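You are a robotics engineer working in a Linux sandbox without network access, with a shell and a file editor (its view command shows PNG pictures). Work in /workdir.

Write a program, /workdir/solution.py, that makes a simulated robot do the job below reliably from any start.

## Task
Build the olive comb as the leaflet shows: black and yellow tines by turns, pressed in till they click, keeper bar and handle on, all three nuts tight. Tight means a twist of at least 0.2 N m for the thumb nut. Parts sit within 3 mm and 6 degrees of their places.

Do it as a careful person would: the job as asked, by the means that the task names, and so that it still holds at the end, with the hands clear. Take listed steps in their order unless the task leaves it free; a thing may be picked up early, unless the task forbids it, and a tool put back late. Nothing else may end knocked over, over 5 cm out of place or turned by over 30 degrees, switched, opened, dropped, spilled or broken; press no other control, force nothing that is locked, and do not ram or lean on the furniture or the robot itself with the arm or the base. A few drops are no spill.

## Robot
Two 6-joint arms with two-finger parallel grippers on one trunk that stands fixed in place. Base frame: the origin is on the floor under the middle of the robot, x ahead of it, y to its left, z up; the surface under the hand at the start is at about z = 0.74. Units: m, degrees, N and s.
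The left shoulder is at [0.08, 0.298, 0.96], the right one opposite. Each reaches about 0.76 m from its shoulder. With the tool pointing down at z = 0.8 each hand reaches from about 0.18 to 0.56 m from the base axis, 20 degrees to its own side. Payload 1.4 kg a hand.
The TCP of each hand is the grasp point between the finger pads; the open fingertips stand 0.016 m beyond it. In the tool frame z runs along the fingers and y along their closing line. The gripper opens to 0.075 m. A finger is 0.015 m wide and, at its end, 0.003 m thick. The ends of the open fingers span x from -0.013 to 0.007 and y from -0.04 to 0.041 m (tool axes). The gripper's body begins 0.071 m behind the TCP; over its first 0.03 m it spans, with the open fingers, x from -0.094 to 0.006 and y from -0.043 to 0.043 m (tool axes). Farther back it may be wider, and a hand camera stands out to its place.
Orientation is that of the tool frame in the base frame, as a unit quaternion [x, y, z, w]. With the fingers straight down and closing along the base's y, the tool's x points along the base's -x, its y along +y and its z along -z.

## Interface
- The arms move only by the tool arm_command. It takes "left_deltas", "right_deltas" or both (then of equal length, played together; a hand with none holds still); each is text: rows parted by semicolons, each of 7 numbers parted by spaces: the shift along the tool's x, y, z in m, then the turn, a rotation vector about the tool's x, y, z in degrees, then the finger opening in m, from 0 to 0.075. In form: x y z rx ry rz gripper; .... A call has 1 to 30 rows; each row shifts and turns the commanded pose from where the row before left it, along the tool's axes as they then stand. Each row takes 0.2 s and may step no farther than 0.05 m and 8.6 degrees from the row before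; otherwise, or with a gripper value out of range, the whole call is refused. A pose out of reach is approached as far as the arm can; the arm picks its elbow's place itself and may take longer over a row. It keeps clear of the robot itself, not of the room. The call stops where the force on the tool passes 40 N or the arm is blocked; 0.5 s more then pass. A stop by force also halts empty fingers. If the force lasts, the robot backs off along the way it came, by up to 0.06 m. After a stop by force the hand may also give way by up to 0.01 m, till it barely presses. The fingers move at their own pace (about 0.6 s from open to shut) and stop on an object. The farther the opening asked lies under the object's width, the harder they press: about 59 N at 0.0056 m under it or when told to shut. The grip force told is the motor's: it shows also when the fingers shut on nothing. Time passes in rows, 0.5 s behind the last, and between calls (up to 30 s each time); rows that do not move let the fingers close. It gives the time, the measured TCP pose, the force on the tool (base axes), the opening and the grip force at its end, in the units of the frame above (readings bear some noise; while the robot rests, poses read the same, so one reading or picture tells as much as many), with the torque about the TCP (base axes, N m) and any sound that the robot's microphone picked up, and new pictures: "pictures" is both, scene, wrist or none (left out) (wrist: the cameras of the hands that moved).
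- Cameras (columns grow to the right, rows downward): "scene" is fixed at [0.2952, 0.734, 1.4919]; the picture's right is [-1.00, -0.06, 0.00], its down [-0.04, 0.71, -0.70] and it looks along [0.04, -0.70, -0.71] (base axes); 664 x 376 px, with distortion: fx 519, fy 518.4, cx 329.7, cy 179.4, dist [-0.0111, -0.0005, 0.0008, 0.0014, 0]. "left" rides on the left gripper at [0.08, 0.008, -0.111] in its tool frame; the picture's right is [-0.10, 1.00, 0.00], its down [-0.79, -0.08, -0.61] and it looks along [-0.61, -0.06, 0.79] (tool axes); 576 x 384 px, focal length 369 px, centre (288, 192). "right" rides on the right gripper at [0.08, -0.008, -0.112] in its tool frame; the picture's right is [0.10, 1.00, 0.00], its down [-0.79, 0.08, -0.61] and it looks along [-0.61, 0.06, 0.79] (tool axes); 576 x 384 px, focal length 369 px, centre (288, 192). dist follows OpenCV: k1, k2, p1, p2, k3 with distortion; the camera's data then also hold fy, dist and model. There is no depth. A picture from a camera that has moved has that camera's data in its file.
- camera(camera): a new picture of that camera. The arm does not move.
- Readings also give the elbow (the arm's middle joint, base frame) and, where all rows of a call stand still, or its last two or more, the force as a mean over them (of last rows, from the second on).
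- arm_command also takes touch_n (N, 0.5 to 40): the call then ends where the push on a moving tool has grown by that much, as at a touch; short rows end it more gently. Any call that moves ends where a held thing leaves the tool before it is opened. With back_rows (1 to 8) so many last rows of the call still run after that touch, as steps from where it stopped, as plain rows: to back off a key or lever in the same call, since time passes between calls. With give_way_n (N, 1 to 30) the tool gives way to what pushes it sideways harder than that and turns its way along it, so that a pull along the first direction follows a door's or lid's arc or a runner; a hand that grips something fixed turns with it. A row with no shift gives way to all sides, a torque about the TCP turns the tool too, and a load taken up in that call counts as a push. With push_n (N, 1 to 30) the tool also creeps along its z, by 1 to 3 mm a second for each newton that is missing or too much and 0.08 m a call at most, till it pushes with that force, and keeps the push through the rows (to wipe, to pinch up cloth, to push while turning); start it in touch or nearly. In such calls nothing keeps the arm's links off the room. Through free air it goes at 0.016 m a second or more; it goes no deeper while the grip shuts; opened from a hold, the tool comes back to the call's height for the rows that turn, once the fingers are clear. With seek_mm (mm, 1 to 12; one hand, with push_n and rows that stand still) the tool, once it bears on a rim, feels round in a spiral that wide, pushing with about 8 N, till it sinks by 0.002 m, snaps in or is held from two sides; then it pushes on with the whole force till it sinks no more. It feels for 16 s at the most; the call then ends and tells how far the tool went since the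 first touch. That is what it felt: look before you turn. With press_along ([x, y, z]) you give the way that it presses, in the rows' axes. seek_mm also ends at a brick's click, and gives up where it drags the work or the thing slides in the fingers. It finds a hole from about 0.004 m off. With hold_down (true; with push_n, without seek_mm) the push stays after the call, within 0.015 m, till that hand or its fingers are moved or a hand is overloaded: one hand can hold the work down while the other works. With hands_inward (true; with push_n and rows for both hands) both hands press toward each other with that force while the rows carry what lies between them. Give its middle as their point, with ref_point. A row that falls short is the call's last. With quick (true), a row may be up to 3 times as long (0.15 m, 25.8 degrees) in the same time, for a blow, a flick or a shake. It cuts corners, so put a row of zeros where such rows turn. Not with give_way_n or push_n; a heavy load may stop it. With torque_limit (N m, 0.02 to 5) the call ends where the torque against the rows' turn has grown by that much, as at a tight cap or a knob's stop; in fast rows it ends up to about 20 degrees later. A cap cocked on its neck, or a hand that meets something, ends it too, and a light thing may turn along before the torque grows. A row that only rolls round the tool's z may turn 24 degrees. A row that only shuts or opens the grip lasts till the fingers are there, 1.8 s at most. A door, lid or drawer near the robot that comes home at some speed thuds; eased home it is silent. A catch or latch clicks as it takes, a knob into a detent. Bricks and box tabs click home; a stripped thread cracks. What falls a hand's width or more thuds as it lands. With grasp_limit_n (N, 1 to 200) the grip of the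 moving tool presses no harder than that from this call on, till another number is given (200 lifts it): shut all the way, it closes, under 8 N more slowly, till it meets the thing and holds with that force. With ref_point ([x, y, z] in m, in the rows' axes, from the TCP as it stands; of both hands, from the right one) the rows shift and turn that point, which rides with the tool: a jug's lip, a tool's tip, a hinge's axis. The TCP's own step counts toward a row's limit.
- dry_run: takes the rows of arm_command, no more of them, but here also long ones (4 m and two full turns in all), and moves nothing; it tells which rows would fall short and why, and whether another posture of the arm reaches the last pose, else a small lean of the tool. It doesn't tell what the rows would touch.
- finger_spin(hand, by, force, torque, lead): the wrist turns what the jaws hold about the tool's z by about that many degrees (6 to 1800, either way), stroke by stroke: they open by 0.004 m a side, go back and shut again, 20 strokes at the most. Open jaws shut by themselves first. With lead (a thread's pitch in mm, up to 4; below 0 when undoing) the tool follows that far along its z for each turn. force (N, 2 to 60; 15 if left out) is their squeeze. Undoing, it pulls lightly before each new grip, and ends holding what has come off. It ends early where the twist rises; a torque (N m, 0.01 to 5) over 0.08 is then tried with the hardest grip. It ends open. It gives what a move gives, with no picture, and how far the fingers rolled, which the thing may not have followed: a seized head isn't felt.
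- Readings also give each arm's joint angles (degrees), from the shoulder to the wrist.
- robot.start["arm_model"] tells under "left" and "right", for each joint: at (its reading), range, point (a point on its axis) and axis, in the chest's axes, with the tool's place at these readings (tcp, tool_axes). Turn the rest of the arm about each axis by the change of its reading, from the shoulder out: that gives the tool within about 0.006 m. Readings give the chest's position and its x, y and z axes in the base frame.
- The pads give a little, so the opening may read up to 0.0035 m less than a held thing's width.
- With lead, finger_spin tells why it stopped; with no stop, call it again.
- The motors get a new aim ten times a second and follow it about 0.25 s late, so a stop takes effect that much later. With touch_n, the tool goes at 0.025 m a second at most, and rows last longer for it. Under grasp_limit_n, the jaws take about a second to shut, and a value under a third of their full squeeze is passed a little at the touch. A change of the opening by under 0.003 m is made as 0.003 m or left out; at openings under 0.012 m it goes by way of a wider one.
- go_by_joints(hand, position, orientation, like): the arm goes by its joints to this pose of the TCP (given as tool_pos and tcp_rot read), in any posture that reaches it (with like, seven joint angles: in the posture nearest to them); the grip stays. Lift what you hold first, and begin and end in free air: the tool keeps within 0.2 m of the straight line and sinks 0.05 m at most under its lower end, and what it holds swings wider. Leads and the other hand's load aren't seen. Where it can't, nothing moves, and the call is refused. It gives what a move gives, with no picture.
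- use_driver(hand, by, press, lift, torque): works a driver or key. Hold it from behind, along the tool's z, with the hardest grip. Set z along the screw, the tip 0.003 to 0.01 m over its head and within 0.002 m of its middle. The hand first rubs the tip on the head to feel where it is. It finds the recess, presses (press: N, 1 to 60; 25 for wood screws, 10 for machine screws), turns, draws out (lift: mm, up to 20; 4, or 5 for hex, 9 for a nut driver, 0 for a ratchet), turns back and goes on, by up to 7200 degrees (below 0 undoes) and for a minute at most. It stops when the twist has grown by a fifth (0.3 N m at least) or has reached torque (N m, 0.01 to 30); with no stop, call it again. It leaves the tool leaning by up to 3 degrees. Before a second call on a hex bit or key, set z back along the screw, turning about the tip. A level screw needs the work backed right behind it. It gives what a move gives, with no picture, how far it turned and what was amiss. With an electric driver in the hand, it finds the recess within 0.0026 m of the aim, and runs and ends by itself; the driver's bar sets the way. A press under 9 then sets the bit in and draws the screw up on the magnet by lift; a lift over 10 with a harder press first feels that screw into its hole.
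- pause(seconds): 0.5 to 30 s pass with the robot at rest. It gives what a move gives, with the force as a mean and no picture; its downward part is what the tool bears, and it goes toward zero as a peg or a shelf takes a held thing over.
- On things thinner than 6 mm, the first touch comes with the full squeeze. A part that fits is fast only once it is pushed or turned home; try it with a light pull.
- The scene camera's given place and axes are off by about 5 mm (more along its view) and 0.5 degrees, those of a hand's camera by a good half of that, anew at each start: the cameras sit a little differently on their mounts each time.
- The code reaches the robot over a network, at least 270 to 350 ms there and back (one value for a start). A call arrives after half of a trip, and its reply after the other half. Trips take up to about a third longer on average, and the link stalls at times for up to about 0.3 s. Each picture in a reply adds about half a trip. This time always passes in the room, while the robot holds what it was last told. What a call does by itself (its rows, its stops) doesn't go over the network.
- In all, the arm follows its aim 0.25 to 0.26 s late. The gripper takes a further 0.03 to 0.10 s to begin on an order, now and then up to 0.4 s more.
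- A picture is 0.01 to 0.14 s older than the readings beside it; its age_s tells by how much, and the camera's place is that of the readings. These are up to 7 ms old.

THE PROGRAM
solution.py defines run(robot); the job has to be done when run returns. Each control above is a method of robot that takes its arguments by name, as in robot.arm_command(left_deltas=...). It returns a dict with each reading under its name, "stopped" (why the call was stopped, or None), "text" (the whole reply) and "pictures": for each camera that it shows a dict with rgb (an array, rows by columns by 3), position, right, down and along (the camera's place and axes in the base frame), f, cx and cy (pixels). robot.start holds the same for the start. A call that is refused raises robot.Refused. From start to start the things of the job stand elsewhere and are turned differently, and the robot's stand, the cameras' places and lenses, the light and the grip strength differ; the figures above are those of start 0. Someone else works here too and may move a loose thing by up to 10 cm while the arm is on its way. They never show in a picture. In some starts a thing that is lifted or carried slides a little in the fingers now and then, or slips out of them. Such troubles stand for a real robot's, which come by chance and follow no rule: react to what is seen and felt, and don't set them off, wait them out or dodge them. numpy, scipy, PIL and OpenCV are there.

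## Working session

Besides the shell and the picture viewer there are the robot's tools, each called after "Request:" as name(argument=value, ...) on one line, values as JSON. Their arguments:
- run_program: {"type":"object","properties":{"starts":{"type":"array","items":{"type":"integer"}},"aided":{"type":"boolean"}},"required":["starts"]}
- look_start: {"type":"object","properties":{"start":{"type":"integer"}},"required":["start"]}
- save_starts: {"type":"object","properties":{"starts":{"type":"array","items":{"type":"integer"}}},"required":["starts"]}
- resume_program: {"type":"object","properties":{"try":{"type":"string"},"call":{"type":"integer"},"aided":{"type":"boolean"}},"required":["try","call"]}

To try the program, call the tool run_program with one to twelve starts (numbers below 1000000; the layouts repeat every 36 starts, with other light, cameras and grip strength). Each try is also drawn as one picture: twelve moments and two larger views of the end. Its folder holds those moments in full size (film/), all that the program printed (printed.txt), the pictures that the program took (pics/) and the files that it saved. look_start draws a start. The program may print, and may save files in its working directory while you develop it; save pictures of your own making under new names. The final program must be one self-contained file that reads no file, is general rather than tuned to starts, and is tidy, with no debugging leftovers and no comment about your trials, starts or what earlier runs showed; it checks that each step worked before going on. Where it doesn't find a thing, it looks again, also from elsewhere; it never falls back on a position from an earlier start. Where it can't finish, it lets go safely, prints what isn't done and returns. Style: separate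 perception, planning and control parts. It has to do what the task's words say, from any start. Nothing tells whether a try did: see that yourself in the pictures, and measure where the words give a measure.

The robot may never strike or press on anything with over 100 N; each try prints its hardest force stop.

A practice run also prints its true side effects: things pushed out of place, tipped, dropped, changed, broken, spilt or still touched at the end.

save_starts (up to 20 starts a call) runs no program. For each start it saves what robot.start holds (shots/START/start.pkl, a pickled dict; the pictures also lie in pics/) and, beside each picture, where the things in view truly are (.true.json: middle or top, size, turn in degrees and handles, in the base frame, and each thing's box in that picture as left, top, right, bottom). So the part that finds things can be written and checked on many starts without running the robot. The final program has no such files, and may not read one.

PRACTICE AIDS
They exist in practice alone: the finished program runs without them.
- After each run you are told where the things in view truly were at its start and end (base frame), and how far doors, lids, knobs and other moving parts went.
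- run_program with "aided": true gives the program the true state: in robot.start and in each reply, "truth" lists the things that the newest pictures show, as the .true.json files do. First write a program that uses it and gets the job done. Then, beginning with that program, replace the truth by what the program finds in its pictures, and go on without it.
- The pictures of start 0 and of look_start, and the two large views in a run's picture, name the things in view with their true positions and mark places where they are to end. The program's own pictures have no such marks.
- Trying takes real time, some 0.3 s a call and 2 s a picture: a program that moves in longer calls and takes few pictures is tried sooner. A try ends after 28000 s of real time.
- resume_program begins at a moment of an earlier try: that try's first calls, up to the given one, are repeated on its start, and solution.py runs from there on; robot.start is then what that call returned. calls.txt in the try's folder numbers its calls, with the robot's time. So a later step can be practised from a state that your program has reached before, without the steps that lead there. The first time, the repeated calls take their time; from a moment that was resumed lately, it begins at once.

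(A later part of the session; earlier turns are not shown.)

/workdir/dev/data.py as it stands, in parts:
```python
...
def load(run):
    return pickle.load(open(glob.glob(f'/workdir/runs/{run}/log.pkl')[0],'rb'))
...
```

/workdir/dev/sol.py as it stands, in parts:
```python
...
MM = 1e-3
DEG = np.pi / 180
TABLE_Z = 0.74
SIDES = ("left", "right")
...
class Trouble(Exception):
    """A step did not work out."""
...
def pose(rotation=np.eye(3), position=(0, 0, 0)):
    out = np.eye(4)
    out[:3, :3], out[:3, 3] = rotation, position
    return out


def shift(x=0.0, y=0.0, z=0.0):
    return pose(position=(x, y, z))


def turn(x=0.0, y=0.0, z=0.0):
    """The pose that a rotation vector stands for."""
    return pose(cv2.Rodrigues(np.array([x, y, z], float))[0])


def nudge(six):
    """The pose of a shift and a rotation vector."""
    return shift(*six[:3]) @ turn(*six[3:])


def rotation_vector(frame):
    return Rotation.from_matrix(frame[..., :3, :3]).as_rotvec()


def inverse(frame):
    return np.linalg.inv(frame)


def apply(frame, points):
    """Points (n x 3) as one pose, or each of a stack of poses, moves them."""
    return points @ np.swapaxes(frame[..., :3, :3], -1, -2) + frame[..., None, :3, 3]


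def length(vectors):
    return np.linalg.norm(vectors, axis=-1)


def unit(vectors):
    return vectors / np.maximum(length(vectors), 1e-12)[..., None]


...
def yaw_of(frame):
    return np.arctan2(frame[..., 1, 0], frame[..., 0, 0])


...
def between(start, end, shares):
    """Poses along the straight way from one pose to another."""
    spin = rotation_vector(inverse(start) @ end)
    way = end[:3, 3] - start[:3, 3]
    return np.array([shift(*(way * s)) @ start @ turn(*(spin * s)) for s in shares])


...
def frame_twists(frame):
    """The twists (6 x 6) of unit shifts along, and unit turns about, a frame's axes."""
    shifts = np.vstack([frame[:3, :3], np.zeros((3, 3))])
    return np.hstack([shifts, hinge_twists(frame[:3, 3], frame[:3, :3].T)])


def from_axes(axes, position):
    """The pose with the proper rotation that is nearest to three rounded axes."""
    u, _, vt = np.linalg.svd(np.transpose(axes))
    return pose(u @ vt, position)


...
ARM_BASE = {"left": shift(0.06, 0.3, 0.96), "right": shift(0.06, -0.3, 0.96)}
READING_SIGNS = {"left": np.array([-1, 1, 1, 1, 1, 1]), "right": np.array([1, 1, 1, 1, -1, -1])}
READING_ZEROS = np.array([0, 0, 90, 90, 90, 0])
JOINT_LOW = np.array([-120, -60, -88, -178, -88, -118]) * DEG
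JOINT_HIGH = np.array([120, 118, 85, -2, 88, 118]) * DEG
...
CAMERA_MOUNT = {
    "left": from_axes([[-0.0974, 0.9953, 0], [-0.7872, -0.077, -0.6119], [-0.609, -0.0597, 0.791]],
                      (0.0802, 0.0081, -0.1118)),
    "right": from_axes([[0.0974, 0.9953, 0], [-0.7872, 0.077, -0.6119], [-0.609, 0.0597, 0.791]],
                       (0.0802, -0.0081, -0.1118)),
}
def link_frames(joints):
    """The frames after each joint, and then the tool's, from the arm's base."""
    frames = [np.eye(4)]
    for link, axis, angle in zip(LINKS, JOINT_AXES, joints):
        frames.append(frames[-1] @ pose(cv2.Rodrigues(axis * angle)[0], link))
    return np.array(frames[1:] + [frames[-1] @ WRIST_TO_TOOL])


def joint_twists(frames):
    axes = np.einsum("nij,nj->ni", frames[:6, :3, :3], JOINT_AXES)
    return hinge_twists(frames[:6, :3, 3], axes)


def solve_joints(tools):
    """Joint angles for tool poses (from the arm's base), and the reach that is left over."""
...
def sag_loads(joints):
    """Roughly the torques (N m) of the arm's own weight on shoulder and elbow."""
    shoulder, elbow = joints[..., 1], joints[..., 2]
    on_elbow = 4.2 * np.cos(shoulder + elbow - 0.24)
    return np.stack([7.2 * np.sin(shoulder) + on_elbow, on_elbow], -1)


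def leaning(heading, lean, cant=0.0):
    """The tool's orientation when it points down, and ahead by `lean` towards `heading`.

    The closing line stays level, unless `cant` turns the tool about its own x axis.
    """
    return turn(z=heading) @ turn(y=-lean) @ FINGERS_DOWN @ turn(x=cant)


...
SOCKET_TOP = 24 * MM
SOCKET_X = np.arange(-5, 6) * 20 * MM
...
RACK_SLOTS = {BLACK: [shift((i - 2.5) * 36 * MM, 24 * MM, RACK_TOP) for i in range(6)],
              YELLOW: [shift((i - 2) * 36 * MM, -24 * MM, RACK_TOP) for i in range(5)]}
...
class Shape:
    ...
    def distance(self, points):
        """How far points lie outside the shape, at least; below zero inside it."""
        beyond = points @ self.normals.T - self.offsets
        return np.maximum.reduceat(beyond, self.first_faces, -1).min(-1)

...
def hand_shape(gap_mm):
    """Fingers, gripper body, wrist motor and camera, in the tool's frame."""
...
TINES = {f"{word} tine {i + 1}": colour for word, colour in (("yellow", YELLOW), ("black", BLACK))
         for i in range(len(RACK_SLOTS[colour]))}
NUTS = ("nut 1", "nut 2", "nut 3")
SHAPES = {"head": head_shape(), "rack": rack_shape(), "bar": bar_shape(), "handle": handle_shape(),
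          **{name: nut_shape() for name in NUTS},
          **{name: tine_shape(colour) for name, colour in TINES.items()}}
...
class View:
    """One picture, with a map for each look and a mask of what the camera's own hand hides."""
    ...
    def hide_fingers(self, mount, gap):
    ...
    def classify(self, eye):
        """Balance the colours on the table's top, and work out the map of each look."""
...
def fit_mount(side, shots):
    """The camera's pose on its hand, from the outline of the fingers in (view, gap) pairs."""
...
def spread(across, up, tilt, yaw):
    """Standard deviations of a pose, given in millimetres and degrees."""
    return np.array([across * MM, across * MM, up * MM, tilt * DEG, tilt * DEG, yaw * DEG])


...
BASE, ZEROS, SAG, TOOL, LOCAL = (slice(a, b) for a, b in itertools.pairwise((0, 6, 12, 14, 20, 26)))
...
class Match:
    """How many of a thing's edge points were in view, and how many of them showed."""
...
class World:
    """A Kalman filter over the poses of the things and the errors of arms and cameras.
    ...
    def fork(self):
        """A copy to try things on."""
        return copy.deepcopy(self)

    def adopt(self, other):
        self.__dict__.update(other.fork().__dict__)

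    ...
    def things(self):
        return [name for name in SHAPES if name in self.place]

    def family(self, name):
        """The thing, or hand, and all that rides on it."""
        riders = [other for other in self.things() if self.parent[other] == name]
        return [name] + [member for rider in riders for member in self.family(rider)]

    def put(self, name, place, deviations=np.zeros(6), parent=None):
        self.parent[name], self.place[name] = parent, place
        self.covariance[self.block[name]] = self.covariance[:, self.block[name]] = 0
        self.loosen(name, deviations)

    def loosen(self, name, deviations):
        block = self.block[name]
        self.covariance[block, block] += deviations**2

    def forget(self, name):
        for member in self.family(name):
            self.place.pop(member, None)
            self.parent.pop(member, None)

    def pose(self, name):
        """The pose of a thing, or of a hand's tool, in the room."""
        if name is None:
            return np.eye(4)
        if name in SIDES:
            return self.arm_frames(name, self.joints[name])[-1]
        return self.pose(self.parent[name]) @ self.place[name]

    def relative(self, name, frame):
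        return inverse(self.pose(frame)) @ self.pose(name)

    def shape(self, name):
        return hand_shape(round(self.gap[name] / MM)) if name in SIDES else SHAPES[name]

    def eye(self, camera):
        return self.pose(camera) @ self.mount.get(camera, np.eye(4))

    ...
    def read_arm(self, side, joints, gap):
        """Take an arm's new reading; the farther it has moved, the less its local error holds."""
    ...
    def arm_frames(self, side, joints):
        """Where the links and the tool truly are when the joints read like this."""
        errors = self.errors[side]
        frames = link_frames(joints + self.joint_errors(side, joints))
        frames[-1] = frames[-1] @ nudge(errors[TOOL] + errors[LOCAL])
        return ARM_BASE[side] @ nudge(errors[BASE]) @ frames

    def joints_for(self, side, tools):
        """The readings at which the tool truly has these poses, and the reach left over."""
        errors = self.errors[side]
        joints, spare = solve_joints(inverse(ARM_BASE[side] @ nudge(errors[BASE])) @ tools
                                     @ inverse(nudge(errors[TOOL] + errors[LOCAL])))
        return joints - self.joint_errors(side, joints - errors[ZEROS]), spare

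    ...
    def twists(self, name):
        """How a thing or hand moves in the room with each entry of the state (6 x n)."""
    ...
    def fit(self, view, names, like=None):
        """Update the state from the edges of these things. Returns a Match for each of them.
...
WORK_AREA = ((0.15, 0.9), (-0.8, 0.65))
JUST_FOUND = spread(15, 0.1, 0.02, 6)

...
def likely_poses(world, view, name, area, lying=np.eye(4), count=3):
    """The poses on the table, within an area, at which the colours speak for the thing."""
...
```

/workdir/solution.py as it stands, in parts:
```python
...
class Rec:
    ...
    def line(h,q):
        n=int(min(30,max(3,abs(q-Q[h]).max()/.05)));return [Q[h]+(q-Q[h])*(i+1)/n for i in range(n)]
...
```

View /workdir/v/a.png

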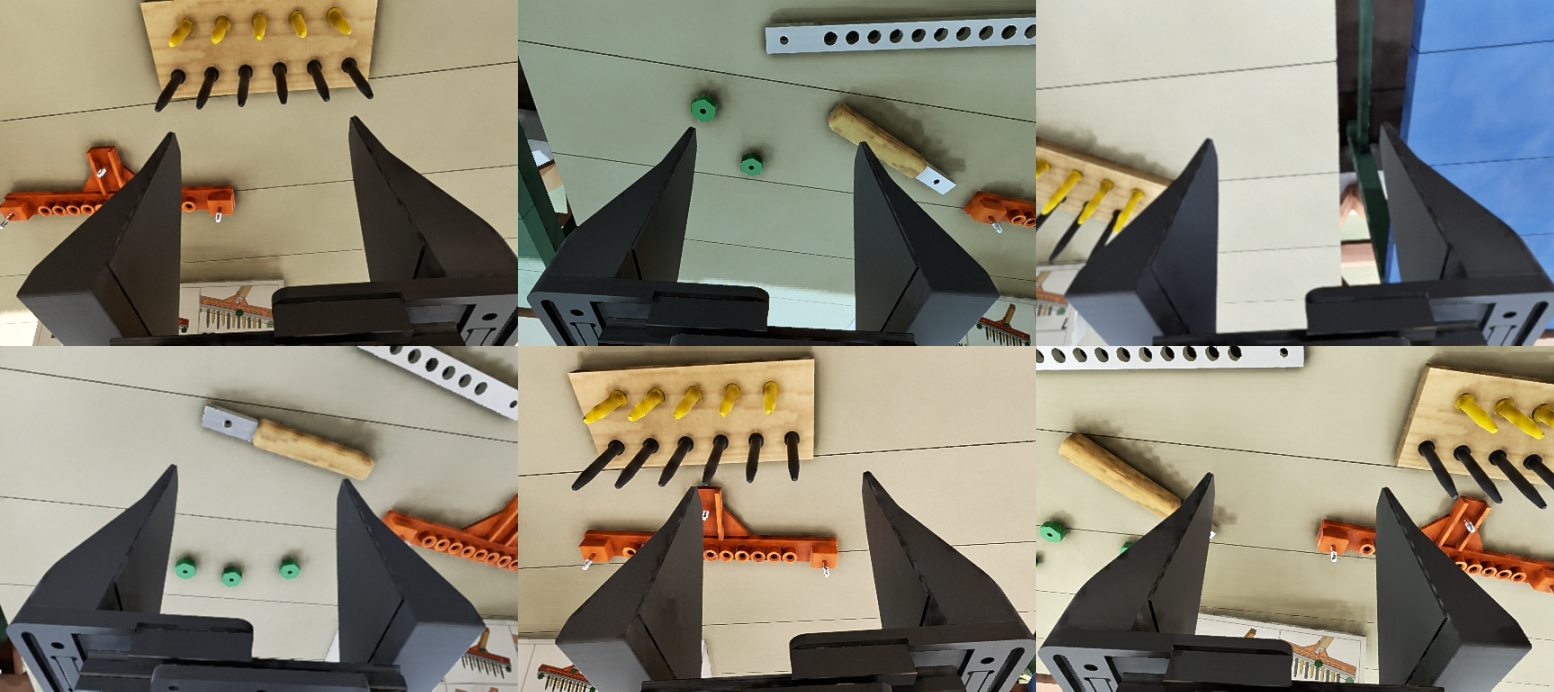

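```bash
cd /workdir && cat >> src/c_perception.py <<'E'

def confirm(world, view, name, like=None):
    """Fit a thing and its riders to the view, and keep the result if enough of its edges show."""
    for _ in range(3 if like else 1):
        trial = world.fork()
        match = sum(trial.fit(view, trial.family(name), like).values(), Match())
        like = trial
    if match.share < (0.5 if name == "handle" else 0.62) or match.shown < 10:
        return False
    world.adopt(trial)
    return True


def candidates(world, view, name, area):
    """Likely poses of a thing on the table, but for those that another nut takes up."""
    taken = [world.pose(nut)[:2, 3] for nut in NUTS
             if name in NUTS and nut != name and nut in world.place]
    return [place for score, place in likely_poses(world, view, name, area, count=3 + len(taken))
            if score > (0.7 if name in NUTS else 0.5)
            and all(length(place[:2, 3] - spot) > 22 * MM for spot in taken)]


def recognise(world, view, name, near):
    """Search the view for a thing that lies on the table somewhere near a spot."""
    area = [(middle - 0.14, middle + 0.14) for middle in near[:2]]
    for place in candidates(world, view, name, area):
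        trial = world.fork()
        trial.put(name, place, JUST_FOUND)
        if confirm(trial, view, name, like=trial.fork()):
            world.adopt(trial)
            return True
    return False

E
cat > src/d_planning.py <<'E'

# =============================================================================================
# Planning: reach, room and paths
# =============================================================================================

OPEN = 75 * MM
TRAVEL_Z = TABLE_Z + 135 * MM   # nothing on the table stands higher


def bearing(side, point):
    """The heading from an arm's base to a point."""
    return np.arctan2(point[1] - ARM_BASE[side][1, 3], point[0] - ARM_BASE[side][0, 3])


def in_reach(world, side, tools, reserve=12 * MM):
    """Whether the arm can take these tool poses, clear of its limits and of the robot's body."""
    joints, spare = world.joints_for(side, tools)
    camera = apply(tools, CAMERA_MOUNT[side][None, :3, 3])[..., 0, :]
    return ((spare > reserve) & ((joints > JOINT_LOW) & (joints < JOINT_HIGH)).all(-1)
            & ((camera[..., 0] > 0.19) | (camera[..., 2] > 0.95))
            & (length(camera[..., :2] - ARM_BASE[side][:2, 3]) > 0.11))


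def obstacles(world, without=()):
    """Points on all the things but these."""
    return np.vstack([apply(world.pose(name), SHAPES[name].cloud) for name in world.things()
                      if name not in without] + [np.zeros((1, 3))])


def room(tool, opening, points):
    """How far the hand keeps from these points."""
    local = apply(inverse(tool), points)
    local = local[(abs(local) < [0.12, 0.09, 0.2]).all(1) & (local[:, 2] < 0.04)]
    return hand_shape(round(opening / MM)).distance(local).min(initial=25 * MM)


def bulk(world, side):
    """The corners of a hand and of what it holds, in the tool's frame."""
    return np.vstack([apply(world.relative(name, side), world.shape(name).corners)
                      for name in world.family(side)])


def raised(world, side, tool, height):
    """The tool pose lifted till hand and load are above a height, and drawn in till in reach."""
    tool = shift(z=max(0, height - apply(tool, bulk(world, side))[:, 2].min())) @ tool
    inward = unit(ARM_BASE[side][:2, 3] - tool[:2, 3])
    for drawn in sorted(np.arange(-0.1, 0.1, 0.004), key=abs):
        if in_reach(world, side, shift(*(inward * drawn)) @ tool, 4 * MM):
            return shift(*(inward * drawn)) @ tool
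    return tool


def straight_path(world, side, start, goal, step=10 * MM):
    """The joint readings along a straight way, without those at its start."""
    way = max(length(goal[:3, 3] - start[:3, 3]),
              0.15 * length(rotation_vector(inverse(start) @ goal)))
    return world.joints_for(side, between(start, goal, np.linspace(0, 1, int(way / step) + 2)[1:]))[0]


def travel_path(world, side, goal, height=TRAVEL_Z):
    """The joint readings along a way that goes up, across above a height, and down."""
    start = world.pose(side)
    over_goal = raised(world, side, goal, height)
    up = straight_path(world, side, start, raised(world, side, start, height))
    across = np.linspace(up[-1], world.joints_for(side, over_goal)[0], 20)[1:]
    across = [raised(world, side, world.arm_frames(side, joints)[-1], height) for joints in across]
    return np.vstack([up, world.joints_for(side, np.array(across))[0],
                      straight_path(world, side, over_goal, goal)])


def paced(path, stride):
    """Postures along a path, at most a stride of the tool apart, easing in and out."""
    tools = np.array([link_frames(joints)[-1] for joints in path])
    steps = inverse(tools[:-1]) @ tools[1:]
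    passed = np.r_[0, np.cumsum(np.maximum(length(steps[:, :3, 3]),
                                           0.3 * length(rotation_vector(steps))) + 1e-9)]
    for count in itertools.count(1):
        rank = np.arange(count)
        strides = stride * np.minimum(1, np.minimum(0.3 * (rank + 1), 0.1 * (count - rank)**1.5))
        if strides.sum() >= passed[-1]:
            marks = np.cumsum(strides) * passed[-1] / strides.sum()
            return np.transpose([np.interp(marks, passed, column) for column in path.T])


def viewpoints(world, side, point, distance):
    """Tool poses from which the hand's camera sees a point past the fingers, the best first."""
    sight = CAMERA_MOUNT[side] @ shift(*(unit(np.array([0, -0.3, 1])) * distance))
    tools = [shift(*point) @ leaning(bearing(side, point) + roll * DEG, lean * DEG)
             @ shift(*-sight[:3, 3]) for roll in (0, 50, -50) for lean in (0, 12, -12, 24, 36, -24)]
    return [tool for tool in tools if in_reach(world, side, tool, 30 * MM)]


def parking(side):
    outward = np.sign(ARM_BASE[side][1, 3])
    return shift(0.2, outward * 0.5, 1.0) @ leaning(outward * 55 * DEG, 0)

E
cat > src/e_control.py <<'E'

# =============================================================================================
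# Control
# =============================================================================================

STIFFNESS = np.array([80, 80, 80, 40, 10, 10.0])    # N m per radian that a joint is off its aim


def friction(joints):
    """How far a moving joint trails its aim, at least."""
    return np.array([0.12, 0.05 + 0.035 * abs(sag_loads(joints)[0]), 0.15, 0.1, 0.15, 0.2]) * DEG


class Arms:
    """Turns joint paths into rows, and hands the readings on to the world."""

    def __init__(self, robot, world):
        self.robot, self.world = robot, world
        self.reply = None
        self.take_readings(robot.start)
        self.aim = dict(world.joints)
        self.opening = dict.fromkeys(SIDES, OPEN)

    def take_readings(self, reply):
        self.reply = reply
        for side in SIDES:
            angles = np.delete(reply[f"{side}_joint angles"], 2)
            coarse = link_frames((angles - READING_ZEROS) * READING_SIGNS[side] * DEG)[-1]
            rotation = Rotation.from_quat(reply[f"{side}_tcp_rot"]).as_matrix() + coarse[:3, :3]
            tool = from_axes(rotation.T, reply[f"{side}_tool_pos"])
            self.world.read_arm(side, solve_joints(inverse(ARM_BASE[side]) @ tool)[0],
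                                reply[f"{side}_finger_gap"])

    def play(self, side, aims, **options):
        """Send an arm through these aims, a row for each. Tells whether nothing stopped it."""
        for first in range(0, len(aims), 30):
            batch = [self.aim[side], *aims[first:first + 30]]
            tools = np.array([link_frames(joints)[-1] for joints in batch])
            steps = inverse(tools[:-1]) @ tools[1:]
            rows = np.c_[steps[:, :3, 3], rotation_vector(steps) / DEG,
                         np.full(len(steps), self.opening[side])]
            text = "; ".join(" ".join(f"{value:.6f}" for value in row) for row in rows)
            self.take_readings(self.robot.arm_command(**{f"{side}_deltas": text}, **options))
            self.aim[side] = batch[-1]
            if self.reply["stopped"] or "out of reach" in self.reply["text"]:
                self.aim[side] = self.world.joints[side]
                return False
        return True

    def follow(self, side, path, **options):
        """Play a path, with each joint's aim as far ahead as its friction holds it back."""
        now = self.world.joints[side]
        lead = np.clip(self.aim[side] - now, -4 * friction(now), 4 * friction(now))
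        aims = []
        for joints in path:
            moving, way = abs(joints - now) > 0.04 * DEG, np.sign(joints - now)
            lead = np.where(moving, way * np.maximum(way * lead, friction(joints)), lead)
            now = np.where(moving, joints, now)
            aims.append(now + lead)
        return self.play(side, aims, **options)

    def travel(self, side, goal, height=TRAVEL_Z):
        path = np.vstack([self.world.joints[side], travel_path(self.world, side, goal, height)])
        if not self.follow(side, paced(path, 38 * MM)):
            raise Trouble(f"the {side} arm was stopped on its way")

    def glide(self, side, goal, stride=8 * MM, **options):
        """Move the tool in a straight line."""
        path = straight_path(self.world, side, self.world.pose(side), goal, 4 * MM)
        return self.follow(side, paced(np.vstack([self.world.joints[side], path]), stride), **options)

    def settle(self, side, goal, point=np.zeros(3), within=0.6 * MM):
        """Bring the tool to a pose, till a point that rides with it is where it should be."""
        for _ in range(5):
            miss = apply(goal, point[None]) - apply(self.world.pose(side), point[None])
            if length(miss * [1, 1, 0.5]) < within:
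                break
            self.glide(side, goal)

    def set_fingers(self, side, opening, **options):
        self.opening[side] = opening
        self.play(side, [self.aim[side]] * 2, **options)

    def view(self, camera):
        reply = self.robot.camera(camera=camera)
        if "left_tool_pos" in reply:
            self.take_readings(reply)
        view = View(camera, reply["pictures"][camera])
        if camera in SIDES:
            view.hide_fingers(self.world.mount[camera], self.world.gap[camera])
        view.classify(self.world.eye(camera))
        return view

E
cat > src/f_job.py <<'E'

# =============================================================================================
# Job
# =============================================================================================

class Job:
    def __init__(self, robot):
        self.world = World(robot.start["pictures"]["scene"])
        self.arms = Arms(robot, self.world)

    def find(self, side, name):
        """Search for a thing with all cameras, and make sure of it from above."""
        world, arms = self.world, self.arms
        outward = np.sign(ARM_BASE[side][1, 3])
        spots = [None] + [(x, outward * y, TABLE_Z) for y in (0.25, 0.0, 0.45, -0.15)
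                          for x in (0.48, 0.66, 0.32)]
        for spot in spots:
            if spot:
                tools = viewpoints(world, side, spot, 0.45)
                if not tools:
                    continue
                arms.travel(side, tools[0])
            view = arms.view(side if spot else "scene")
            for place in candidates(world, view, name, WORK_AREA)[:2]:
                for tool in viewpoints(world, side, place[:3, 3], 0.36)[:1]:
                    arms.travel(side, tool)
                    if recognise(world, arms.view(side), name, place[:3, 3]):
                        return
        raise Trouble(f"the {name} was not found")

    def calibrate(self, side, name):
        """Look at a thing from several sides, which shows what the arm's readings are off by."""
        world, arms = self.world, self.arms
        tools = viewpoints(world, side, world.pose(name)[:3, 3], 0.3)
        for tool in tools[len(tools) // 2::max(1, len(tools) // 3)]:
            arms.travel(side, raised(world, side, tool, TRAVEL_Z))
            view = arms.view(side)
            if not confirm(world, view, name, like=world.fork()):
                recognise(world, view, name, world.pose(name)[:3, 3])

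    def survey(self):
        world, arms = self.world, self.arms
        for side in SIDES:
            outward = np.sign(ARM_BASE[side][1, 3])
            arms.travel(side, shift(0.35, outward * 0.3, 0.97) @ leaning(0, 0))
            world.mount[side] = fit_mount(side, [(arms.view(side), world.gap[side])])
            arms.travel(side, parking(side))
        for side, names in (("right", ("head", "bar", "handle", *NUTS)), ("left", ("rack",))):
            for name in names:
                world.put(name, np.eye(4))
                if name == "rack":
                    for colour, slots in RACK_SLOTS.items():
                        for tine, slot in zip((t for t in TINES if TINES[t] == colour), slots):
                            world.put(tine, slot, spread(0.2, 0.1, 0.5, 0), "rack")
                self.find(side, name)
                if name == names[0]:
                    self.calibrate(side, name)
            if side == "left":
                self.calibrate(side, "head")
            else:
                arms.travel(side, parking(side))

E
python - <<'E'
s=open('/workdir/src/c_perception.py').read()
s=s.replace('''    def forget(self, name):''','''    def loosen_about(self, name, frame, deviations):
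        """Allow for shifts along, and turns about, the axes of a frame in the room."""
        slopes = np.linalg.solve(frame_twists(self.pose(name)), frame_twists(frame)) * deviations
        self.covariance[np.ix_(self.block[name], self.block[name])] += slopes @ slopes.T

    def hand_to(self, name, parent):
        """Let a thing ride on another parent from now on, just where it is."""
        mapping = np.eye(len(self.covariance))
        mapping[self.block[name]] = np.linalg.solve(frame_twists(self.pose(name)),
                                                    self.twists(name) - self.twists(parent))
        self.covariance = mapping @ self.covariance @ mapping.T
        self.place[name], self.parent[name] = self.relative(name, parent), parent

    def forget(self, name):''').replace("JUST_FOUND = spread(15, 0.1, 0.02, 6)","JUST_FOUND = spread(40, 0.1, 0.02, 15)")
open('/workdir/src/c_perception.py','w').write(s)
E
cat > dev/rec.py <<'E'

# ---------------- dev only
import pickle, time as _time, traceback, base64, zlib
np.set_printoptions(precision=2, suppress=True, linewidth=200)
_OUT = []
_REC = None
def say(*a):
    _OUT.append('[%d %.0f] ' % (len(_REC.log) - 1, _REC.t) + ' '.join(('%.2f' % x) if isinstance(x, float) else str(x) for x in a))
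class Rec:
    def __init__(s, robot):
        global _REC
        _REC = s
        s.robot = robot; s.start = robot.start; s.Refused = robot.Refused; s.log = [('start', {}, robot.start)]; s.t = robot.start['time']; s.snaps = {}; s.job = None; s.t0 = _time.time()
    def __getattr__(s, name):
        def f(**kw):
            r = getattr(s.robot, name)(**kw)
            k = dict(r); s.t = r.get('time', s.t)
            if r.get('pictures'):
                k['pictures'] = {c: {**p, 'rgb': None} for c, p in r['pictures'].items()}
                if s.job: k['world'] = zlib.compress(pickle.dumps(s.job.world.__dict__), 1)
            if s.job: k['aim_before'] = dict(s.job.arms.aim)
            s.log.append((name, kw, k))
            extra = [l for l in r['text'].split('\n') if not l.startswith(('time', 'left', 'right', 'chest'))]
            if name != 'camera' and (extra or r.get('stopped')): say('  TEXT', name, r.get('stopped'), '|'.join(extra)[:400])
            return r
        return f
    def snap(s, label):
        j = s.job
        s.snaps[label] = (len(s.log) - 1, pickle.dumps((j.world.__dict__, {k: v for k, v in j.arms.__dict__.items() if k not in ('robot', 'world', 'reply')}, {k: v for k, v in j.__dict__.items() if k not in ('arms', 'world', 'eyes', 'hands')})))
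        say('SNAP', label)
    def save(s):
        say('real time', _time.time() - s.t0, 'pictures', sum(len(r.get('pictures') or ()) for _, _, r in s.log))
        pickle.dump(s.log, open('log.pkl', 'wb')); pickle.dump(s.snaps, open('snaps.pkl', 'wb')); open('out.txt', 'w').write('\n'.join(_OUT) + '\n')
_fit = World.fit
def _logged_fit(self, view, names, like=None):
    m = _fit(self, view, names, like); World.last = m
    return m
World.fit = _logged_fit
_confirm = confirm
def confirm(world, view, name, *a, **k):
    before = world.place[name]
    ok = _confirm(world, view, name, *a, **k); m = sum(World.last.values(), Match()); d = inverse(before) @ world.place[name]
    say('  confirm', view.camera, name, ok, '%d/%d' % (m.shown, m.expected), (d[:3, 3] / MM).round(1), (rotation_vector(d) / DEG).round(1))
    return ok
def run(robot):
    rec = Rec(robot)
    try:
        job = rec.job = Job(rec)
        if SNAP and robot.start['time'] > 0:
            w, a, j = pickle.loads(zlib.decompress(base64.b64decode(SNAP)))
            job.world.__dict__.update(w); job.arms.__dict__.update(a); job.__dict__.update(j)
        main(job, rec, SNAP_LABEL if robot.start['time'] > 0 else None)
    except Exception:
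        say(traceback.format_exc()); print(_OUT[-1][-300:])
    finally:
        rec.save()
E
cat > build.py <<'E'
# build.py [final | devmain [run snaplabel]]
import glob,sys,pickle,zlib,base64
s=''.join(open(f).read() for f in sorted(glob.glob('/workdir/src/*.py'))).rstrip()+'\n'
open('/workdir/dev/sol.py','w').write(s)
if len(sys.argv)>1:
    if sys.argv[1]!='final':
        snap=label=None
        if len(sys.argv)>2:
            label=sys.argv[3];n,b=pickle.load(open(glob.glob(f'/workdir/runs/{sys.argv[2]}/snaps.pkl')[0],'rb'))[label];snap=base64.b64encode(zlib.compress(b)).decode();print('resume at call',n)
        s+=open('/workdir/dev/rec.py').read()+open(f'/workdir/dev/{sys.argv[1]}.py').read()+f'\nSNAP_LABEL={label!r}\nSNAP={snap!r}\n'
    compile(s,'s','exec')
    open('/workdir/solution.py','w').write(s)
E
cat > dev/x1.py <<'E'
def main(job, rec, label):
    w, a = job.world, job.arms
    job.survey(); rec.snap('surveyed')
    for h in SIDES: say(h, w.errors[h][ZEROS]/DEG, w.errors[h][:3]/MM)
    for n in ('head','rack','bar','handle',*NUTS): say(n, w.pose(n)[:3,3]/MM, yaw_of(w.pose(n))/DEG)
    h='left'
    def err(goal,tag):
        say(tag,(w.pose(h)[:3,3]-goal[:3,3])/MM,'q',(w.joints[h]-w.joints_for(h,goal)[0])/DEG,'lead',(a.aim[h]-w.joints[h])/DEG,a.reply[h+'_contact_force'],w.gap[h]/MM)
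    def settle(goal):
        err(goal,' arrive')
        for i in range(3): a.glide(h,goal); err(goal,'  settle')
    for k,(name,sock,L) in enumerate([('yellow tine 1',1,20),('yellow tine 2',3,10),('yellow tine 3',5,20)]):
        p=apply(w.pose(name),np.array([[0,0,0.042]]))[0]
        for lean in (L,15,10,5,0):
            G=shift(*p)@leaning(bearing(h,p),lean*DEG)
            if in_reach(w,h,G): break
        say('lean',lean)
        a.opening[h]=.03
        a.travel(h,shift(z=.055)@G); confirm(w,a.view(h),'rack')
        p=apply(w.pose(name),np.array([[0,0,0.042]]))[0];G[:3,3]=p
        a.glide(h,G); settle(G); confirm(w,a.view(h),'rack')
        a.set_fingers(h,0); err(G,'gripped')
        w.loosen_about(name,w.pose(h),np.r_[.3*MM,1*MM,.1*MM,1*DEG,.5*DEG,0]);w.loosen('rack',spread(.5,0,0,.2))
        confirm(w,a.view(h),'rack'); w.hand_to(name,h); say('in hand',w.place[name][:3,3]/MM,w.place[name][:3,2])
        a.glide(h,shift(z=.03)@G,4*MM); err(shift(z=.03)@G,'lifted')
        def goal(z):
            s=apply(w.pose('head'),np.array([[SOCKET_X[sock],0,SOCKET_TOP+z]]))[0]
            T=inverse(w.place[name]); T=turn(z=bearing(h,s)-(np.arctan2(T[1,1],T[0,1])-np.pi/2))@T
            return shift(*s)@T
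        a.travel(h,goal(.025))
        v=a.view(h); confirm(w,v,'head'); w.loosen_about(name,w.pose(h),np.r_[.2*MM,.2*MM,.3*MM,.5*DEG,.5*DEG,0]); confirm(w,v,name)
        a.glide(h,goal(.014)); settle(goal(.014)); v=a.view(h); confirm(w,v,'head'); err(goal(.014),'seen')
        rec.snap('over%d'%k)
        if k==0:
            for z in (10,6,2,-2,-6,-10,-15,-20,-25):
                a.play(h,[w.joints_for(h,goal(z*MM))[0]]*3); err(goal(0),'down %d'%z)
        elif k==1:
            a.glide(h,goal(0),3*MM); err(goal(0),'down')
            q0=a.aim[h];f=w.arm_frames(h,w.joints[h]);pt=w.pose(name)[:3,3];F=np.array([0,0,-1.]);dq=joint_twists(f).T@np.r_[F,np.cross(pt,F)]/STIFFNESS
            for n in (5,10,15,20,25,30):
                a.play(h,[q0+dq*n]*3); err(goal(0),'push %d'%n)
        else:
            a.glide(h,goal(0),3*MM); err(goal(0),'down')
            a.play(h,[a.aim[h]]*10,push_n=25,press_along=[float(x) for x in -w.pose(h)[2,:3]]); err(goal(0),'push_n')
        a.view(h)
        a.play(h,[w.joints[h]]*2); err(goal(0),'relaxed')
        a.set_fingers(h,.022); err(goal(0),'open')
        w.put(name,shift(SOCKET_X[sock],0,SOCKET_TOP),spread(.3,3,1,0),'head'); w.loosen('head',spread(2,0,0,1))
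        a.glide(h,goal(.06)); confirm(w,a.view(h),'head'); say('seated',w.place[name][:3,3]/MM)
E
python build.py x1 && cat > dev/fake.py <<'E'
# kinematic dry test of solution.py with the start pictures only
import sys,pickle,numpy as np,os
sys.path.insert(0,'/workdir');os.chdir('/tmp')
import solution as S
from scipy.spatial.transform import Rotation as R
class F:
    class Refused(Exception): pass
    def __init__(s,i):
        s.start=pickle.load(open(f'/workdir/shots/{i}/start.pkl','rb'));s.r=dict(s.start);s.T={h:S.pose(R.from_quat(s.r[h+'_tcp_rot']).as_matrix(),s.r[h+'_tool_pos']) for h in S.SIDES}
    def arm_command(s,**k):
        for h in S.SIDES:
            if h+'_deltas' in k:
                rows=np.array([[float(x) for x in r.split()] for r in k[h+'_deltas'].split(';')]);print(h,len(rows),np.linalg.norm(rows[:,:3],axis=1).max().round(3),np.linalg.norm(rows[:,3:6],axis=1).max().round(1))
                for r in rows: s.T[h]=s.T[h]@S.nudge(np.r_[r[:3],r[3:6]*S.DEG])
                q=S.solve_joints(S.inverse(S.ARM_BASE[h])@s.T[h])[0]
                s.r.update({h+'_tool_pos':s.T[h][:3,3],h+'_tcp_rot':R.from_matrix(s.T[h][:3,:3]).as_quat(),h+'_joint angles':np.insert(q/S.DEG*S.READING_SIGNS[h]+S.READING_ZEROS,2,0)})
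        return {**s.r,'pictures':{}}
    def camera(s,camera): return s.r
S.run(F(int(sys.argv[1])))
E
OMP_NUM_THREADS=1 python dev/fake.py 25 | tail -30
```

```text
right 12 0.036 0.3
right 12 0.032 6.5
right 23 0.037 6.8
right 2 0.012 1.3
right 13 0.038 4.8
right 7 0.033 3.1
right 12 0.031 6.9
right 16 0.036 2.0
right 2 0.006 0.7
right 10 0.036 5.9
right 7 0.031 3.9
right 11 0.035 3.5
right 14 0.034 6.6
right 7 0.033 3.4
right 12 0.036 4.6
right 18 0.037 1.8
right 6 0.025 4.3
right 5 0.023 0.5
right 7 0.033 4.0
right 10 0.036 5.1
n
    job.survey(); rec.snap('surveyed')
    ~~~~~~~~~~^^
  File "/workdir/solution.py", line 1207, in survey
    self.find(side, name)
    ~~~~~~~~~^^^^^^^^^^^^
  File "/workdir/solution.py", line 1181, in find
    raise Trouble(f"the {name} was not found")
solution.Trouble: the head was not found
```

Request:
run_program(starts=[25], aided=true)

```text
start 25: the program ran to its end; ended at 198 s after 110 calls; force stops 1, the hardest at 49 N; side effects: comb tine3 is still touched; picture: runs/007_start25/film.png
truly, at the start (base frame, m): comb head middle [0.44, 0.18, 0.767], turned -96.0 degrees; keeper bar middle [0.272, -0.183, 0.746], turned 96.0 degrees; comb handle middle [0.419, -0.19, 0.753], turned -37.0 degrees; long tine middle [0.332, 0.286, 0.794], turned -91.0 degrees; long tine middle [0.331, 0.25, 0.794], turned -91.0 degrees; long tine middle [0.33, 0.214, 0.794], turned -91.0 degrees; long tine middle [0.329, 0.178, 0.794], turned -91.0 degrees; long tine middle [0.328, 0.142, 0.794], turned -91.0 degrees; long tine middle [0.328, 0.106, 0.794], turned -91.0 degrees; short tine middle [0.283, 0.269, 0.783], turned -91.0 degrees; short tine middle [0.283, 0.233, 0.783], turned -91.0 degrees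; short tine middle [0.282, 0.197, 0.783], turned -91.0 degrees; short tine middle [0.281, 0.161, 0.783], turned -91.0 degrees; short tine middle [0.28, 0.125, 0.783], turned -91.0 degrees; thumb nut middle [0.521, -0.228, 0.748], turned 59.0 degrees; thumb nut middle [0.498, -0.326, 0.748], turned 70.0 degrees
truly, at the end (base frame, m): comb head middle [0.441, 0.18, 0.767], turned -96.0 degrees; keeper bar middle [0.272, -0.183, 0.746], turned 96.0 degrees; long tine middle [0.34, 0.279, 0.795], turned -93.0 degrees; long tine middle [0.332, 0.251, 0.794], turned -88.0 degrees; long tine middle [0.33, 0.215, 0.794], turned -92.0 degrees; long tine middle [0.329, 0.179, 0.794], turned -92.0 degrees; long tine middle [0.328, 0.143, 0.794], turned -92.0 degrees; long tine middle [0.328, 0.107, 0.794], turned -92.0 degrees; short tine middle [0.284, 0.27, 0.783], turned -88.0 degrees; short tine middle [0.479, 0.216, 0.792], turned -86.0 degrees; short tine middle [0.282, 0.198, 0.783], turned -92.0 degrees; short tine middle [0.281, 0.162, 0.783], turned -92.0 degrees; short tine middle [0.28, 0.126, 0.783], turned -92.0 degrees; thumb nut middle [0.498, -0.326, 0.748], turned 70.0 degrees; thumb nut middle [0.564, -0.386, 0.748], turned -63.0 degrees; tine board middle [0.306, 0.197, 0.748], turned -92.0 degrees
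1229, in f
    r = getattr(s.robot, name)(**kw)
           ~~~~~~~~~~~~^^
Refused: row 1 steps farther than a row can; nothing moved
```

```bash
cd /workdir && cut -c1-230 runs/007_start25/out.txt | head -150
```

```text
[15 31]   confirm right head False 242/441 [0. 0. 0.] [0. 0. 0.]
[15 31]   confirm right head False 205/447 [0. 0. 0.] [ 0.  0. -0.]
[15 31]   confirm right head False 235/443 [0. 0. 0.] [0. 0. 0.]
[17 34]   confirm right head False 230/444 [0. 0. 0.] [0. 0. 0.]
[17 34]   confirm right head False 239/449 [-0.  0.  0.] [ 0.  0. -0.]
[17 34]   confirm right head False 184/446 [ 0. -0.  0.] [0. 0. 0.]
[21 43]   confirm right head False 171/425 [0. 0. 0.] [ 0.  0. -0.]
[21 43]   confirm right head False 224/449 [0. 0. 0.] [0. 0. 0.]
[21 43]   confirm right head False 159/396 [-0.  0.  0.] [ 0.  0. -0.]
[23 46]   confirm right head True 387/465 [23.6 -0.3 -0. ] [-0.   0.   1.4]
[25 50]   confirm right head True 339/430 [1.9 0.7 0. ] [-0.  -0.  -1.1]
[28 56]   confirm right bar True 257/259 [ 4.1 -1.1 -0. ] [ 0.   0.  -1.3]
[31 60]   confirm right handle True 84/103 [ 4.5 -0.5 -0. ] [-0.  -0.   2.2]
[34 63]   confirm right nut 1 True 28/30 [-1.3 -0.5  0. ] [-0.   0.   4.5]
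[37 66]   confirm right nut 2 True 29/29 [ 0.6  0.4 -0. ] [-0. -0. -1.]
[40 69]   confirm right nut 3 True 25/29 [-0.1  0.3 -0. ] [ 0.   0.  -1.2]
[44 78]   confirm left rack True 436/449 [ -8.  -18.5  -0. ] [ 0.  -0.  -0.5]
[46 82]   confirm left rack True 384/390 [-2.9 -0.1  0. ] [-0.   0.   1.6]
[48 88]   confirm left rack True 368/398 [ 0.1  3.9 -0. ] [-0.  -0.   0.2]
[50 94]   confirm left head True 410/526 [2.2 1.2 0. ] [0. 0. 0.]
[52 99]   confirm left head True 420/469 [-0.4 -1.4 -0. ] [ 0.  -0.   0.1]
[52 99] SNAP surveyed
[52 99] left [0.   0.17 0.62 3.01 0.   1.29] [ 7.77  1.72 -0.82]
[52 99] right [ 0.06  0.24  0.36  1.69 -0.87 -0.25] [0.   1.13 0.12]
[52 99] head [468.83 175.39 740.  ] -96.02
[52 99] rack [297.79 195.75 740.  ] -91.14
[52 99] bar [ 263.16 -184.43  740.  ] 96.82
[52 99] handle [ 408.95 -192.13  740.  ] -36.42
[52 99] nut 1 [ 490.19 -328.81  740.  ] 4.56
[52 99] nut 2 [ 512.71 -230.38  740.  ] -0.85
[52 99] nut 3 [ 555.96 -390.02  740.  ] -1.08
[52 99] lean 0
[54 104]   confirm left rack True 577/618 [-0.4  0.3 -0. ] [-0.  0. -0.]
[55 107]  arrive [ 9.86  2.11 10.41] q [ 0.04 -1.94 -1.22  1.12  1.16 -0.16] lead [-0.24  2.61  1.36 -1.52 -0.84 -0.03] [-2.6, -0.3, 13.4] 30.20
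[56 109]   settle [9.66 2.17 9.98] q [-0.11 -1.99 -1.04  0.9   1.44  0.14] lead [-0.14  2.82  1.64 -1.3  -2.04  0.05] [-2.0, -0.7, 14.4] 30.20
[57 111]   settle [9.97 2.94 9.92] q [-0.03 -1.8  -1.23  1.05  1.59  0.01] lead [ 0.12  2.62  1.79 -1.42 -2.18 -0.21] [-1.4, 0.5, 14.9] 30.20
[58 113]   settle [9.96 3.78 9.92] q [ 0.17 -1.82 -1.2   1.05  1.59 -0.08] lead [-0.08  2.65  1.8  -1.45 -2.19 -0.11] [-1.5, -0.3, 14.2] 30.20
[59 113]   confirm left rack True 462/560 [ 0.5 -0.3 -0. ] [-0. -0.  0.]
[60 115] gripped [8.23 0.85 7.27] q [ 0.43 -1.35 -0.95  0.61  0.12 -0.23] lead [-0.26  1.98  1.52 -0.93 -0.56  0.03] [-0.9, -0.3, 10.3] 0.00
[61 115]   confirm left rack True 479/565 [-1.4  0.1 -0. ] [-0.   0.  -0.1]
[61 115] in hand [ 9.37 -1.31 48.91] [-0.03  0.   -1.  ]
[62 119] lifted [ 1.13 -1.88 -1.71] q [-0.27  0.46 -0.07 -0.48 -0.17  0.24] lead [-0.   -0.66 -0.04  0.57 -0.36 -0.06] [-0.1, 0.3, -1.7] 0.00
[64 123]   confirm left head True 516/553 [-0.4 -0.8 -0. ] [0.  0.  0.1]
[64 123]   confirm left yellow tine 1 False 0/40 [0. 0. 0.] [0. 0. 0.]
[65 125]  arrive [-0.66  0.17 -1.75] q [ 0.02  0.22  0.05 -0.03 -0.06 -0.19] lead [ 0.07  0.12  0.48 -0.37  0.2   0.37] [1.5, -1.0, 1.1] 0.00
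[66 126]   settle [1.66 1.13 0.08] q [ 0.19 -0.01 -0.06 -0.28  0.    0.12] lead [-0.09 -0.37 -0.1  -0.12  0.18  0.25] [12.0, -1.7, -1.5] 0.00
[67 128]   settle [ 0.08 -0.93 -0.04] q [-0.19  0.02 -0.03 -0.01  0.11 -0.15] lead [ 0.07 -0.39  0.16  0.11  0.08 -0.02] [-1.4, 1.0, -1.0] 0.00
[68 129]   settle [-0.5   0.2   0.89] q [ 0.08 -0.11 -0.    0.19 -0.16 -0.03] lead [ 0.04 -0.26  0.13 -0.09  0.04  0.19] [-1.3, 0.3, -0.3] 0.00
[69 129]   confirm left head True 521/555 [ 0.1 -0.1  0. ] [-0. -0.  0.]
[69 129] seen [0.48 0.45 1.15] q [ 0.11  0.06 -0.38  0.36 -0.11 -0.03] lead [ 0.04 -0.26  0.13 -0.09  0.04  0.19] [-1.3, 0.3, -0.3] 0.00
[69 129] SNAP over0
[70 131] down 10 [ 2.46 -0.51 14.35] q [ 0.03 -0.9  -1.86  2.36 -0.16 -0.05] lead [-0.03  0.12  0.88 -0.61  0.16  0.05] [0.1, -0.6, 0.7] 0.00
[71 132] down 6 [ 1.22 -0.01 10.21] q [ 0.08 -0.75 -1.13  1.63 -0.17 -0.1 ] lead [-0.07  0.27  0.55 -0.59  0.17  0.1 ] [0.5, -0.2, -0.1] 0.00
[72 134] down 2 [ 1.59 -0.37  6.9 ] q [ 0.03 -0.52 -0.77  0.94 -0.17 -0.05] lead [-0.03  0.35  0.58 -0.59  0.17  0.05] [0.2, 0.5, 1.2] 0.00
[73 135] down -2 [ 0.35 -0.34  1.4 ] q [ 0.   -0.1  -0.17  0.19 -0.11 -0.02] lead [ 0.    0.26  0.36 -0.54  0.11  0.02] [-2.9, 0.4, 0.6] 0.00
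[74 136] down -6 [ 1.72 -0.43 -1.65] q [ 0.01  0.19  0.   -0.54 -0.11 -0.03] lead [-0.01  0.31  0.54 -0.5   0.11  0.03] [0.1, 0.4, 1.1] 0.00
[75 138] down -10 [ 2.01 -0.32 -5.28] q [ 0.05  0.77 -0.16 -0.75 -0.17 -0.06] lead [-0.05  0.07  1.04 -0.97  0.17  0.06] [-1.0, -0.6, 0.9] 0.00
[76 139] down -15 [ 1.86 -0.3  -9.78] q [ 0.05  1.    0.49 -1.73 -0.17 -0.06] lead [-0.05  0.28  0.8  -0.83  0.17  0.06] [-0.3, 0.4, 1.0] 0.00
[77 141] down -20 [  1.52  -0.28 -15.63] q [ 0.05  1.49  1.01 -2.69 -0.17 -0.06] lead [-0.05  0.24  0.65 -0.7   0.17  0.06] [-0.9, 0.4, 1.2] 0.00
[78 142] down -25 [  1.89  -0.84 -21.01] q [-0.02  2.02  1.34 -3.61 -0.17  0.01] lead [ 0.02  0.19  0.68 -0.61  0.17 -0.01] [0.9, -0.6, 1.1] 0.00
[80 144] relaxed [  2.8   -0.93 -20.43] q [-0.03  2.12  1.01 -3.43 -0.17 -0.09] lead [ 0.01 -0.1   0.33 -0.18  0.    0.1 ] [-3.9, 0.3, 0.1] 0.00
[81 145] open [  3.    -1.02 -20.35] q [-0.04  2.11  1.   -3.46 -0.17 -0.08] lead [ 0.02 -0.09  0.34 -0.15  0.    0.09] [-1.3, -0.1, 0.3] 22.10
[83 157]   TEXT arm_command stopped in row 20 (left hand): the force on the tool passed its limit at 49 N (the readings are from after the stop); the commanded pose is now the measured one stops so far: 1, the hardest at 49 N|stop
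[84 157]   confirm left head False 7/273 [0. 0. 0.] [-0.  0.  0.]
[84 157] seated [-80.   0.  24.]
[84 157] lean 5
[85 162]   TEXT arm_command None stops so far: 1, the hardest at 49 N
[86 162]   confirm left rack True 497/587 [ 0.2 -0.5 -0. ] [ 0.   0.  -0.1]
[87 165]   TEXT arm_command None stops so far: 1, the hardest at 49 N
[87 165]  arrive [-0.97  0.65 -3.34] q [-0.16  0.63  0.33 -0.74  0.3  -0.06] lead [-0.03 -0.14 -0.2   0.63 -0.14 -0.1 ] [-0.2, 0.5, 0.5] 30.00
[88 167]   TEXT arm_command None stops so far: 1, the hardest at 49 N
[88 167]   settle [ 0.81  0.4  -2.19] q [-0.02  0.31  0.29 -0.87  0.22 -0.1 ] lead [ 0.12 -0.51 -0.5   1.27 -0.37  0.29] [1.1, -0.6, -1.3] 30.00
[89 168]   TEXT arm_command None stops so far: 1, the hardest at 49 N
[89 168]   settle [ 2.2  -0.66 -0.39] q [ 0.11  0.06 -0.02 -0.56 -0.08  0.16] lead [-0.02 -0.57 -0.48  0.96 -0.29  0.1 ] [-1.8, -0.8, -0.5] 30.00
[90 169]   TEXT arm_command None stops so far: 1, the hardest at 49 N
[90 169]   settle [ 2.52 -0.68  0.06] q [-0.17 -0.08  0.   -0.57  0.27 -0.02] lead [ 0.08 -0.47 -0.5   0.97 -0.14 -0.18] [1.7, -0.9, -1.4] 30.00
[91 169]   confirm left rack True 454/579 [0.7 0.3 0. ] [-0.  0. -0.]
[92 172]   TEXT arm_command None stops so far: 1, the hardest at 49 N
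[92 172] gripped [ 3.37 -0.92 -1.33] q [-0.09  0.31 -0.04 -0.95  0.17 -0.07] lead [-0.03 -0.45 -0.52  1.08 -0.08 -0.08] [1.8, -0.9, 0.3] 8.90
[93 172]   confirm left rack True 461/589 [-0.2  0.3 -0. ] [-0. -0.  0.]
[93 172] in hand [ 7.12 -0.25 40.25] [-0.1   0.01 -0.99]
[94 175]   TEXT arm_command None stops so far: 1, the hardest at 49 N
[94 175] lifted [2.44 0.02 0.63] q [ 0.06 -0.48  0.25 -0.69  0.16 -0.09] lead [ 0.01 -0.01 -0.75  1.13 -0.28 -0.  ] [-1.3, -0.3, -1.2] 8.90
[95 179]   TEXT arm_command None stops so far: 1, the hardest at 49 N
[96 179]   confirm left head True 574/685 [-0.  -0.3 -0. ] [ 0. -0.  0.]
[96 179]   confirm left yellow tine 2 True 30/39 [-0.1  0.   0. ] [0.  0.1 0. ]
[97 182]   TEXT arm_command None stops so far: 1, the hardest at 49 N
[97 182]  arrive [-0.52  0.36 -0.95] q [-0.04 -0.2   0.57 -0.53  0.11 -0.26] lead [ 0.3   0.55 -0.41  0.42 -0.36  0.44] [-4.4, 1.9, 0.8] 8.90
[98 183]   TEXT arm_command None stops so far: 1, the hardest at 49 N
[98 183]   settle [-1.31  0.82 -1.94] q [ 0.1   0.1   0.32 -0.16 -0.    0.3 ] lead [ 0.16  0.45 -0.72  0.55 -0.33  0.14] [-2.4, 0.8, 0.2] 8.90
[99 184]   TEXT arm_command None stops so far: 1, the hardest at 49 N
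[99 184]   settle [-0.7  -0.81 -0.34] q [-0.14 -0.14  0.33 -0.25  0.01 -0.05] lead [ 0.05 -0.19 -0.93  0.64 -0.34 -0.15] [0.2, 0.2, -0.9] 8.90
[100 185]   TEXT arm_command None stops so far: 1, the hardest at 49 N
[100 185]   settle [-0.2   0.34 -0.52] q [ 0.03 -0.02  0.15 -0.14  0.06  0.1 ] lead [ 0.06  0.34 -0.75  0.54 -0.4   0.1 ] [-2.2, 0.1, 0.7] 8.90
[101 185]   confirm left head True 612/740 [-0.  0. -0.] [ 0. -0.  0.]
[101 185] seen [-0.29  0.3  -0.66] q [ 0.01 -0.01  0.17 -0.15  0.07  0.1 ] lead [ 0.06  0.34 -0.75  0.54 -0.4   0.1 ] [-2.2, 0.1, 0.7] 8.90
[101 185] SNAP over1
[102 188]   TEXT arm_command None stops so far: 1, the hardest at 49 N
[102 188] down [-0.46 -0.35  1.52] q [-0.04 -0.57  0.62 -0.42 -0.04  0.06] lead [ 0.12  0.9  -0.48  0.31 -0.34 -0.24] [-2.4, 1.2, 1.7] 8.90
[103 190]   TEXT arm_command None stops so far: 1, the hardest at 49 N
[103 190] push 5 [-0.56 -0.07  0.31] q [ 0.01 -0.2   0.28 -0.14 -0.17 -0.35] lead [ 0.07  1.94  0.62 -0.11 -0.23  0.18] [-2.6, 0.0, 5.3] 8.90
[104 191]   TEXT arm_command None stops so far: 1, the hardest at 49 N
[104 191] push 10 [-1.28  0.12 -0.92] q [ 0.03 -0.4   0.92 -0.76 -0.22 -0.33] lead [ 0.04  3.54  0.73  0.36 -0.22  0.17] [-5.6, 0.8, 11.3] 8.90
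[105 193]   TEXT arm_command None stops so far: 1, the hardest at 49 N
[105 193] push 15 [-1.18  0.42 -1.78] q [ 0.05 -0.21  0.8  -0.72 -0.17 -0.35] lead [ 0.02  4.75  1.61  0.19 -0.29  0.2 ] [1.0, -0.7, 15.1] 8.90
[106 194]   TEXT arm_command None heard: snap|stops so far: 1, the hardest at 49 N
[106 194] push 20 [-1.17  0.1  -3.57] q [ 0.12  0.36  0.27 -0.34 -0.46 -0.36] lead [-0.05  5.59  2.91 -0.34 -0.04  0.22] [0.1, -0.1, 18.8] 8.90
[107 196]   TEXT arm_command None stops so far: 1, the hardest at 49 N
[107 196] push 25 [-2.98  0.59 -5.63] q [ 0.15  0.61  0.37 -0.21 -0.49 -0.33] lead [-0.09  6.75  3.56 -0.6  -0.04  0.2 ] [5.4, -0.9, 22.2] 8.90
[108 197]   TEXT arm_command None stops so far: 1, the hardest at 49 N
[108 197] push 30 [-3.68  0.39 -6.76] q [ 0.16  0.78  0.37 -0.16 -0.6  -0.32] lead [-0.09  7.98  4.33 -0.79  0.05  0.2 ] [-1.2, 0.2, 25.3] 8.90
[109 197] Traceback (most recent call last):
  File "solution.py", line 1265, in run
    main(job, rec, SNAP_LABEL if robot.start['time'] > 0 else None)
    ~~~~^^^^^^^^^^^^^^^^^^^^^^^^^^^^^^^^^^^^^^^^^^^^^^^^^^^^^^^^^^^
  File "solution.py", line 1315, in main
    a.play(h,[w.joints[h]]*2); err(goal(0),'relaxed')
    ~~~~~~^^^^^^^^^^^^^^^^^^^
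  File "solution.py", line 1102, in play
    self.take_readings(self.robot.arm_command(**{f"{side}_deltas": text}, **options))
                       ~~~~~~~~~~~~~~~~~~~~~~^^^^^^^^^^^^^^^^^^^^^^^^^^^^^^^^^^^^^^^
  File "solution.py", line 1229, in f
    r = getattr(s.robot, name)(**kw)
           ~~~~~~~~~~~~^^
Refused: row 1 steps farther than a row can; nothing moved

[109 197] real time 218.06 pictures 44
```

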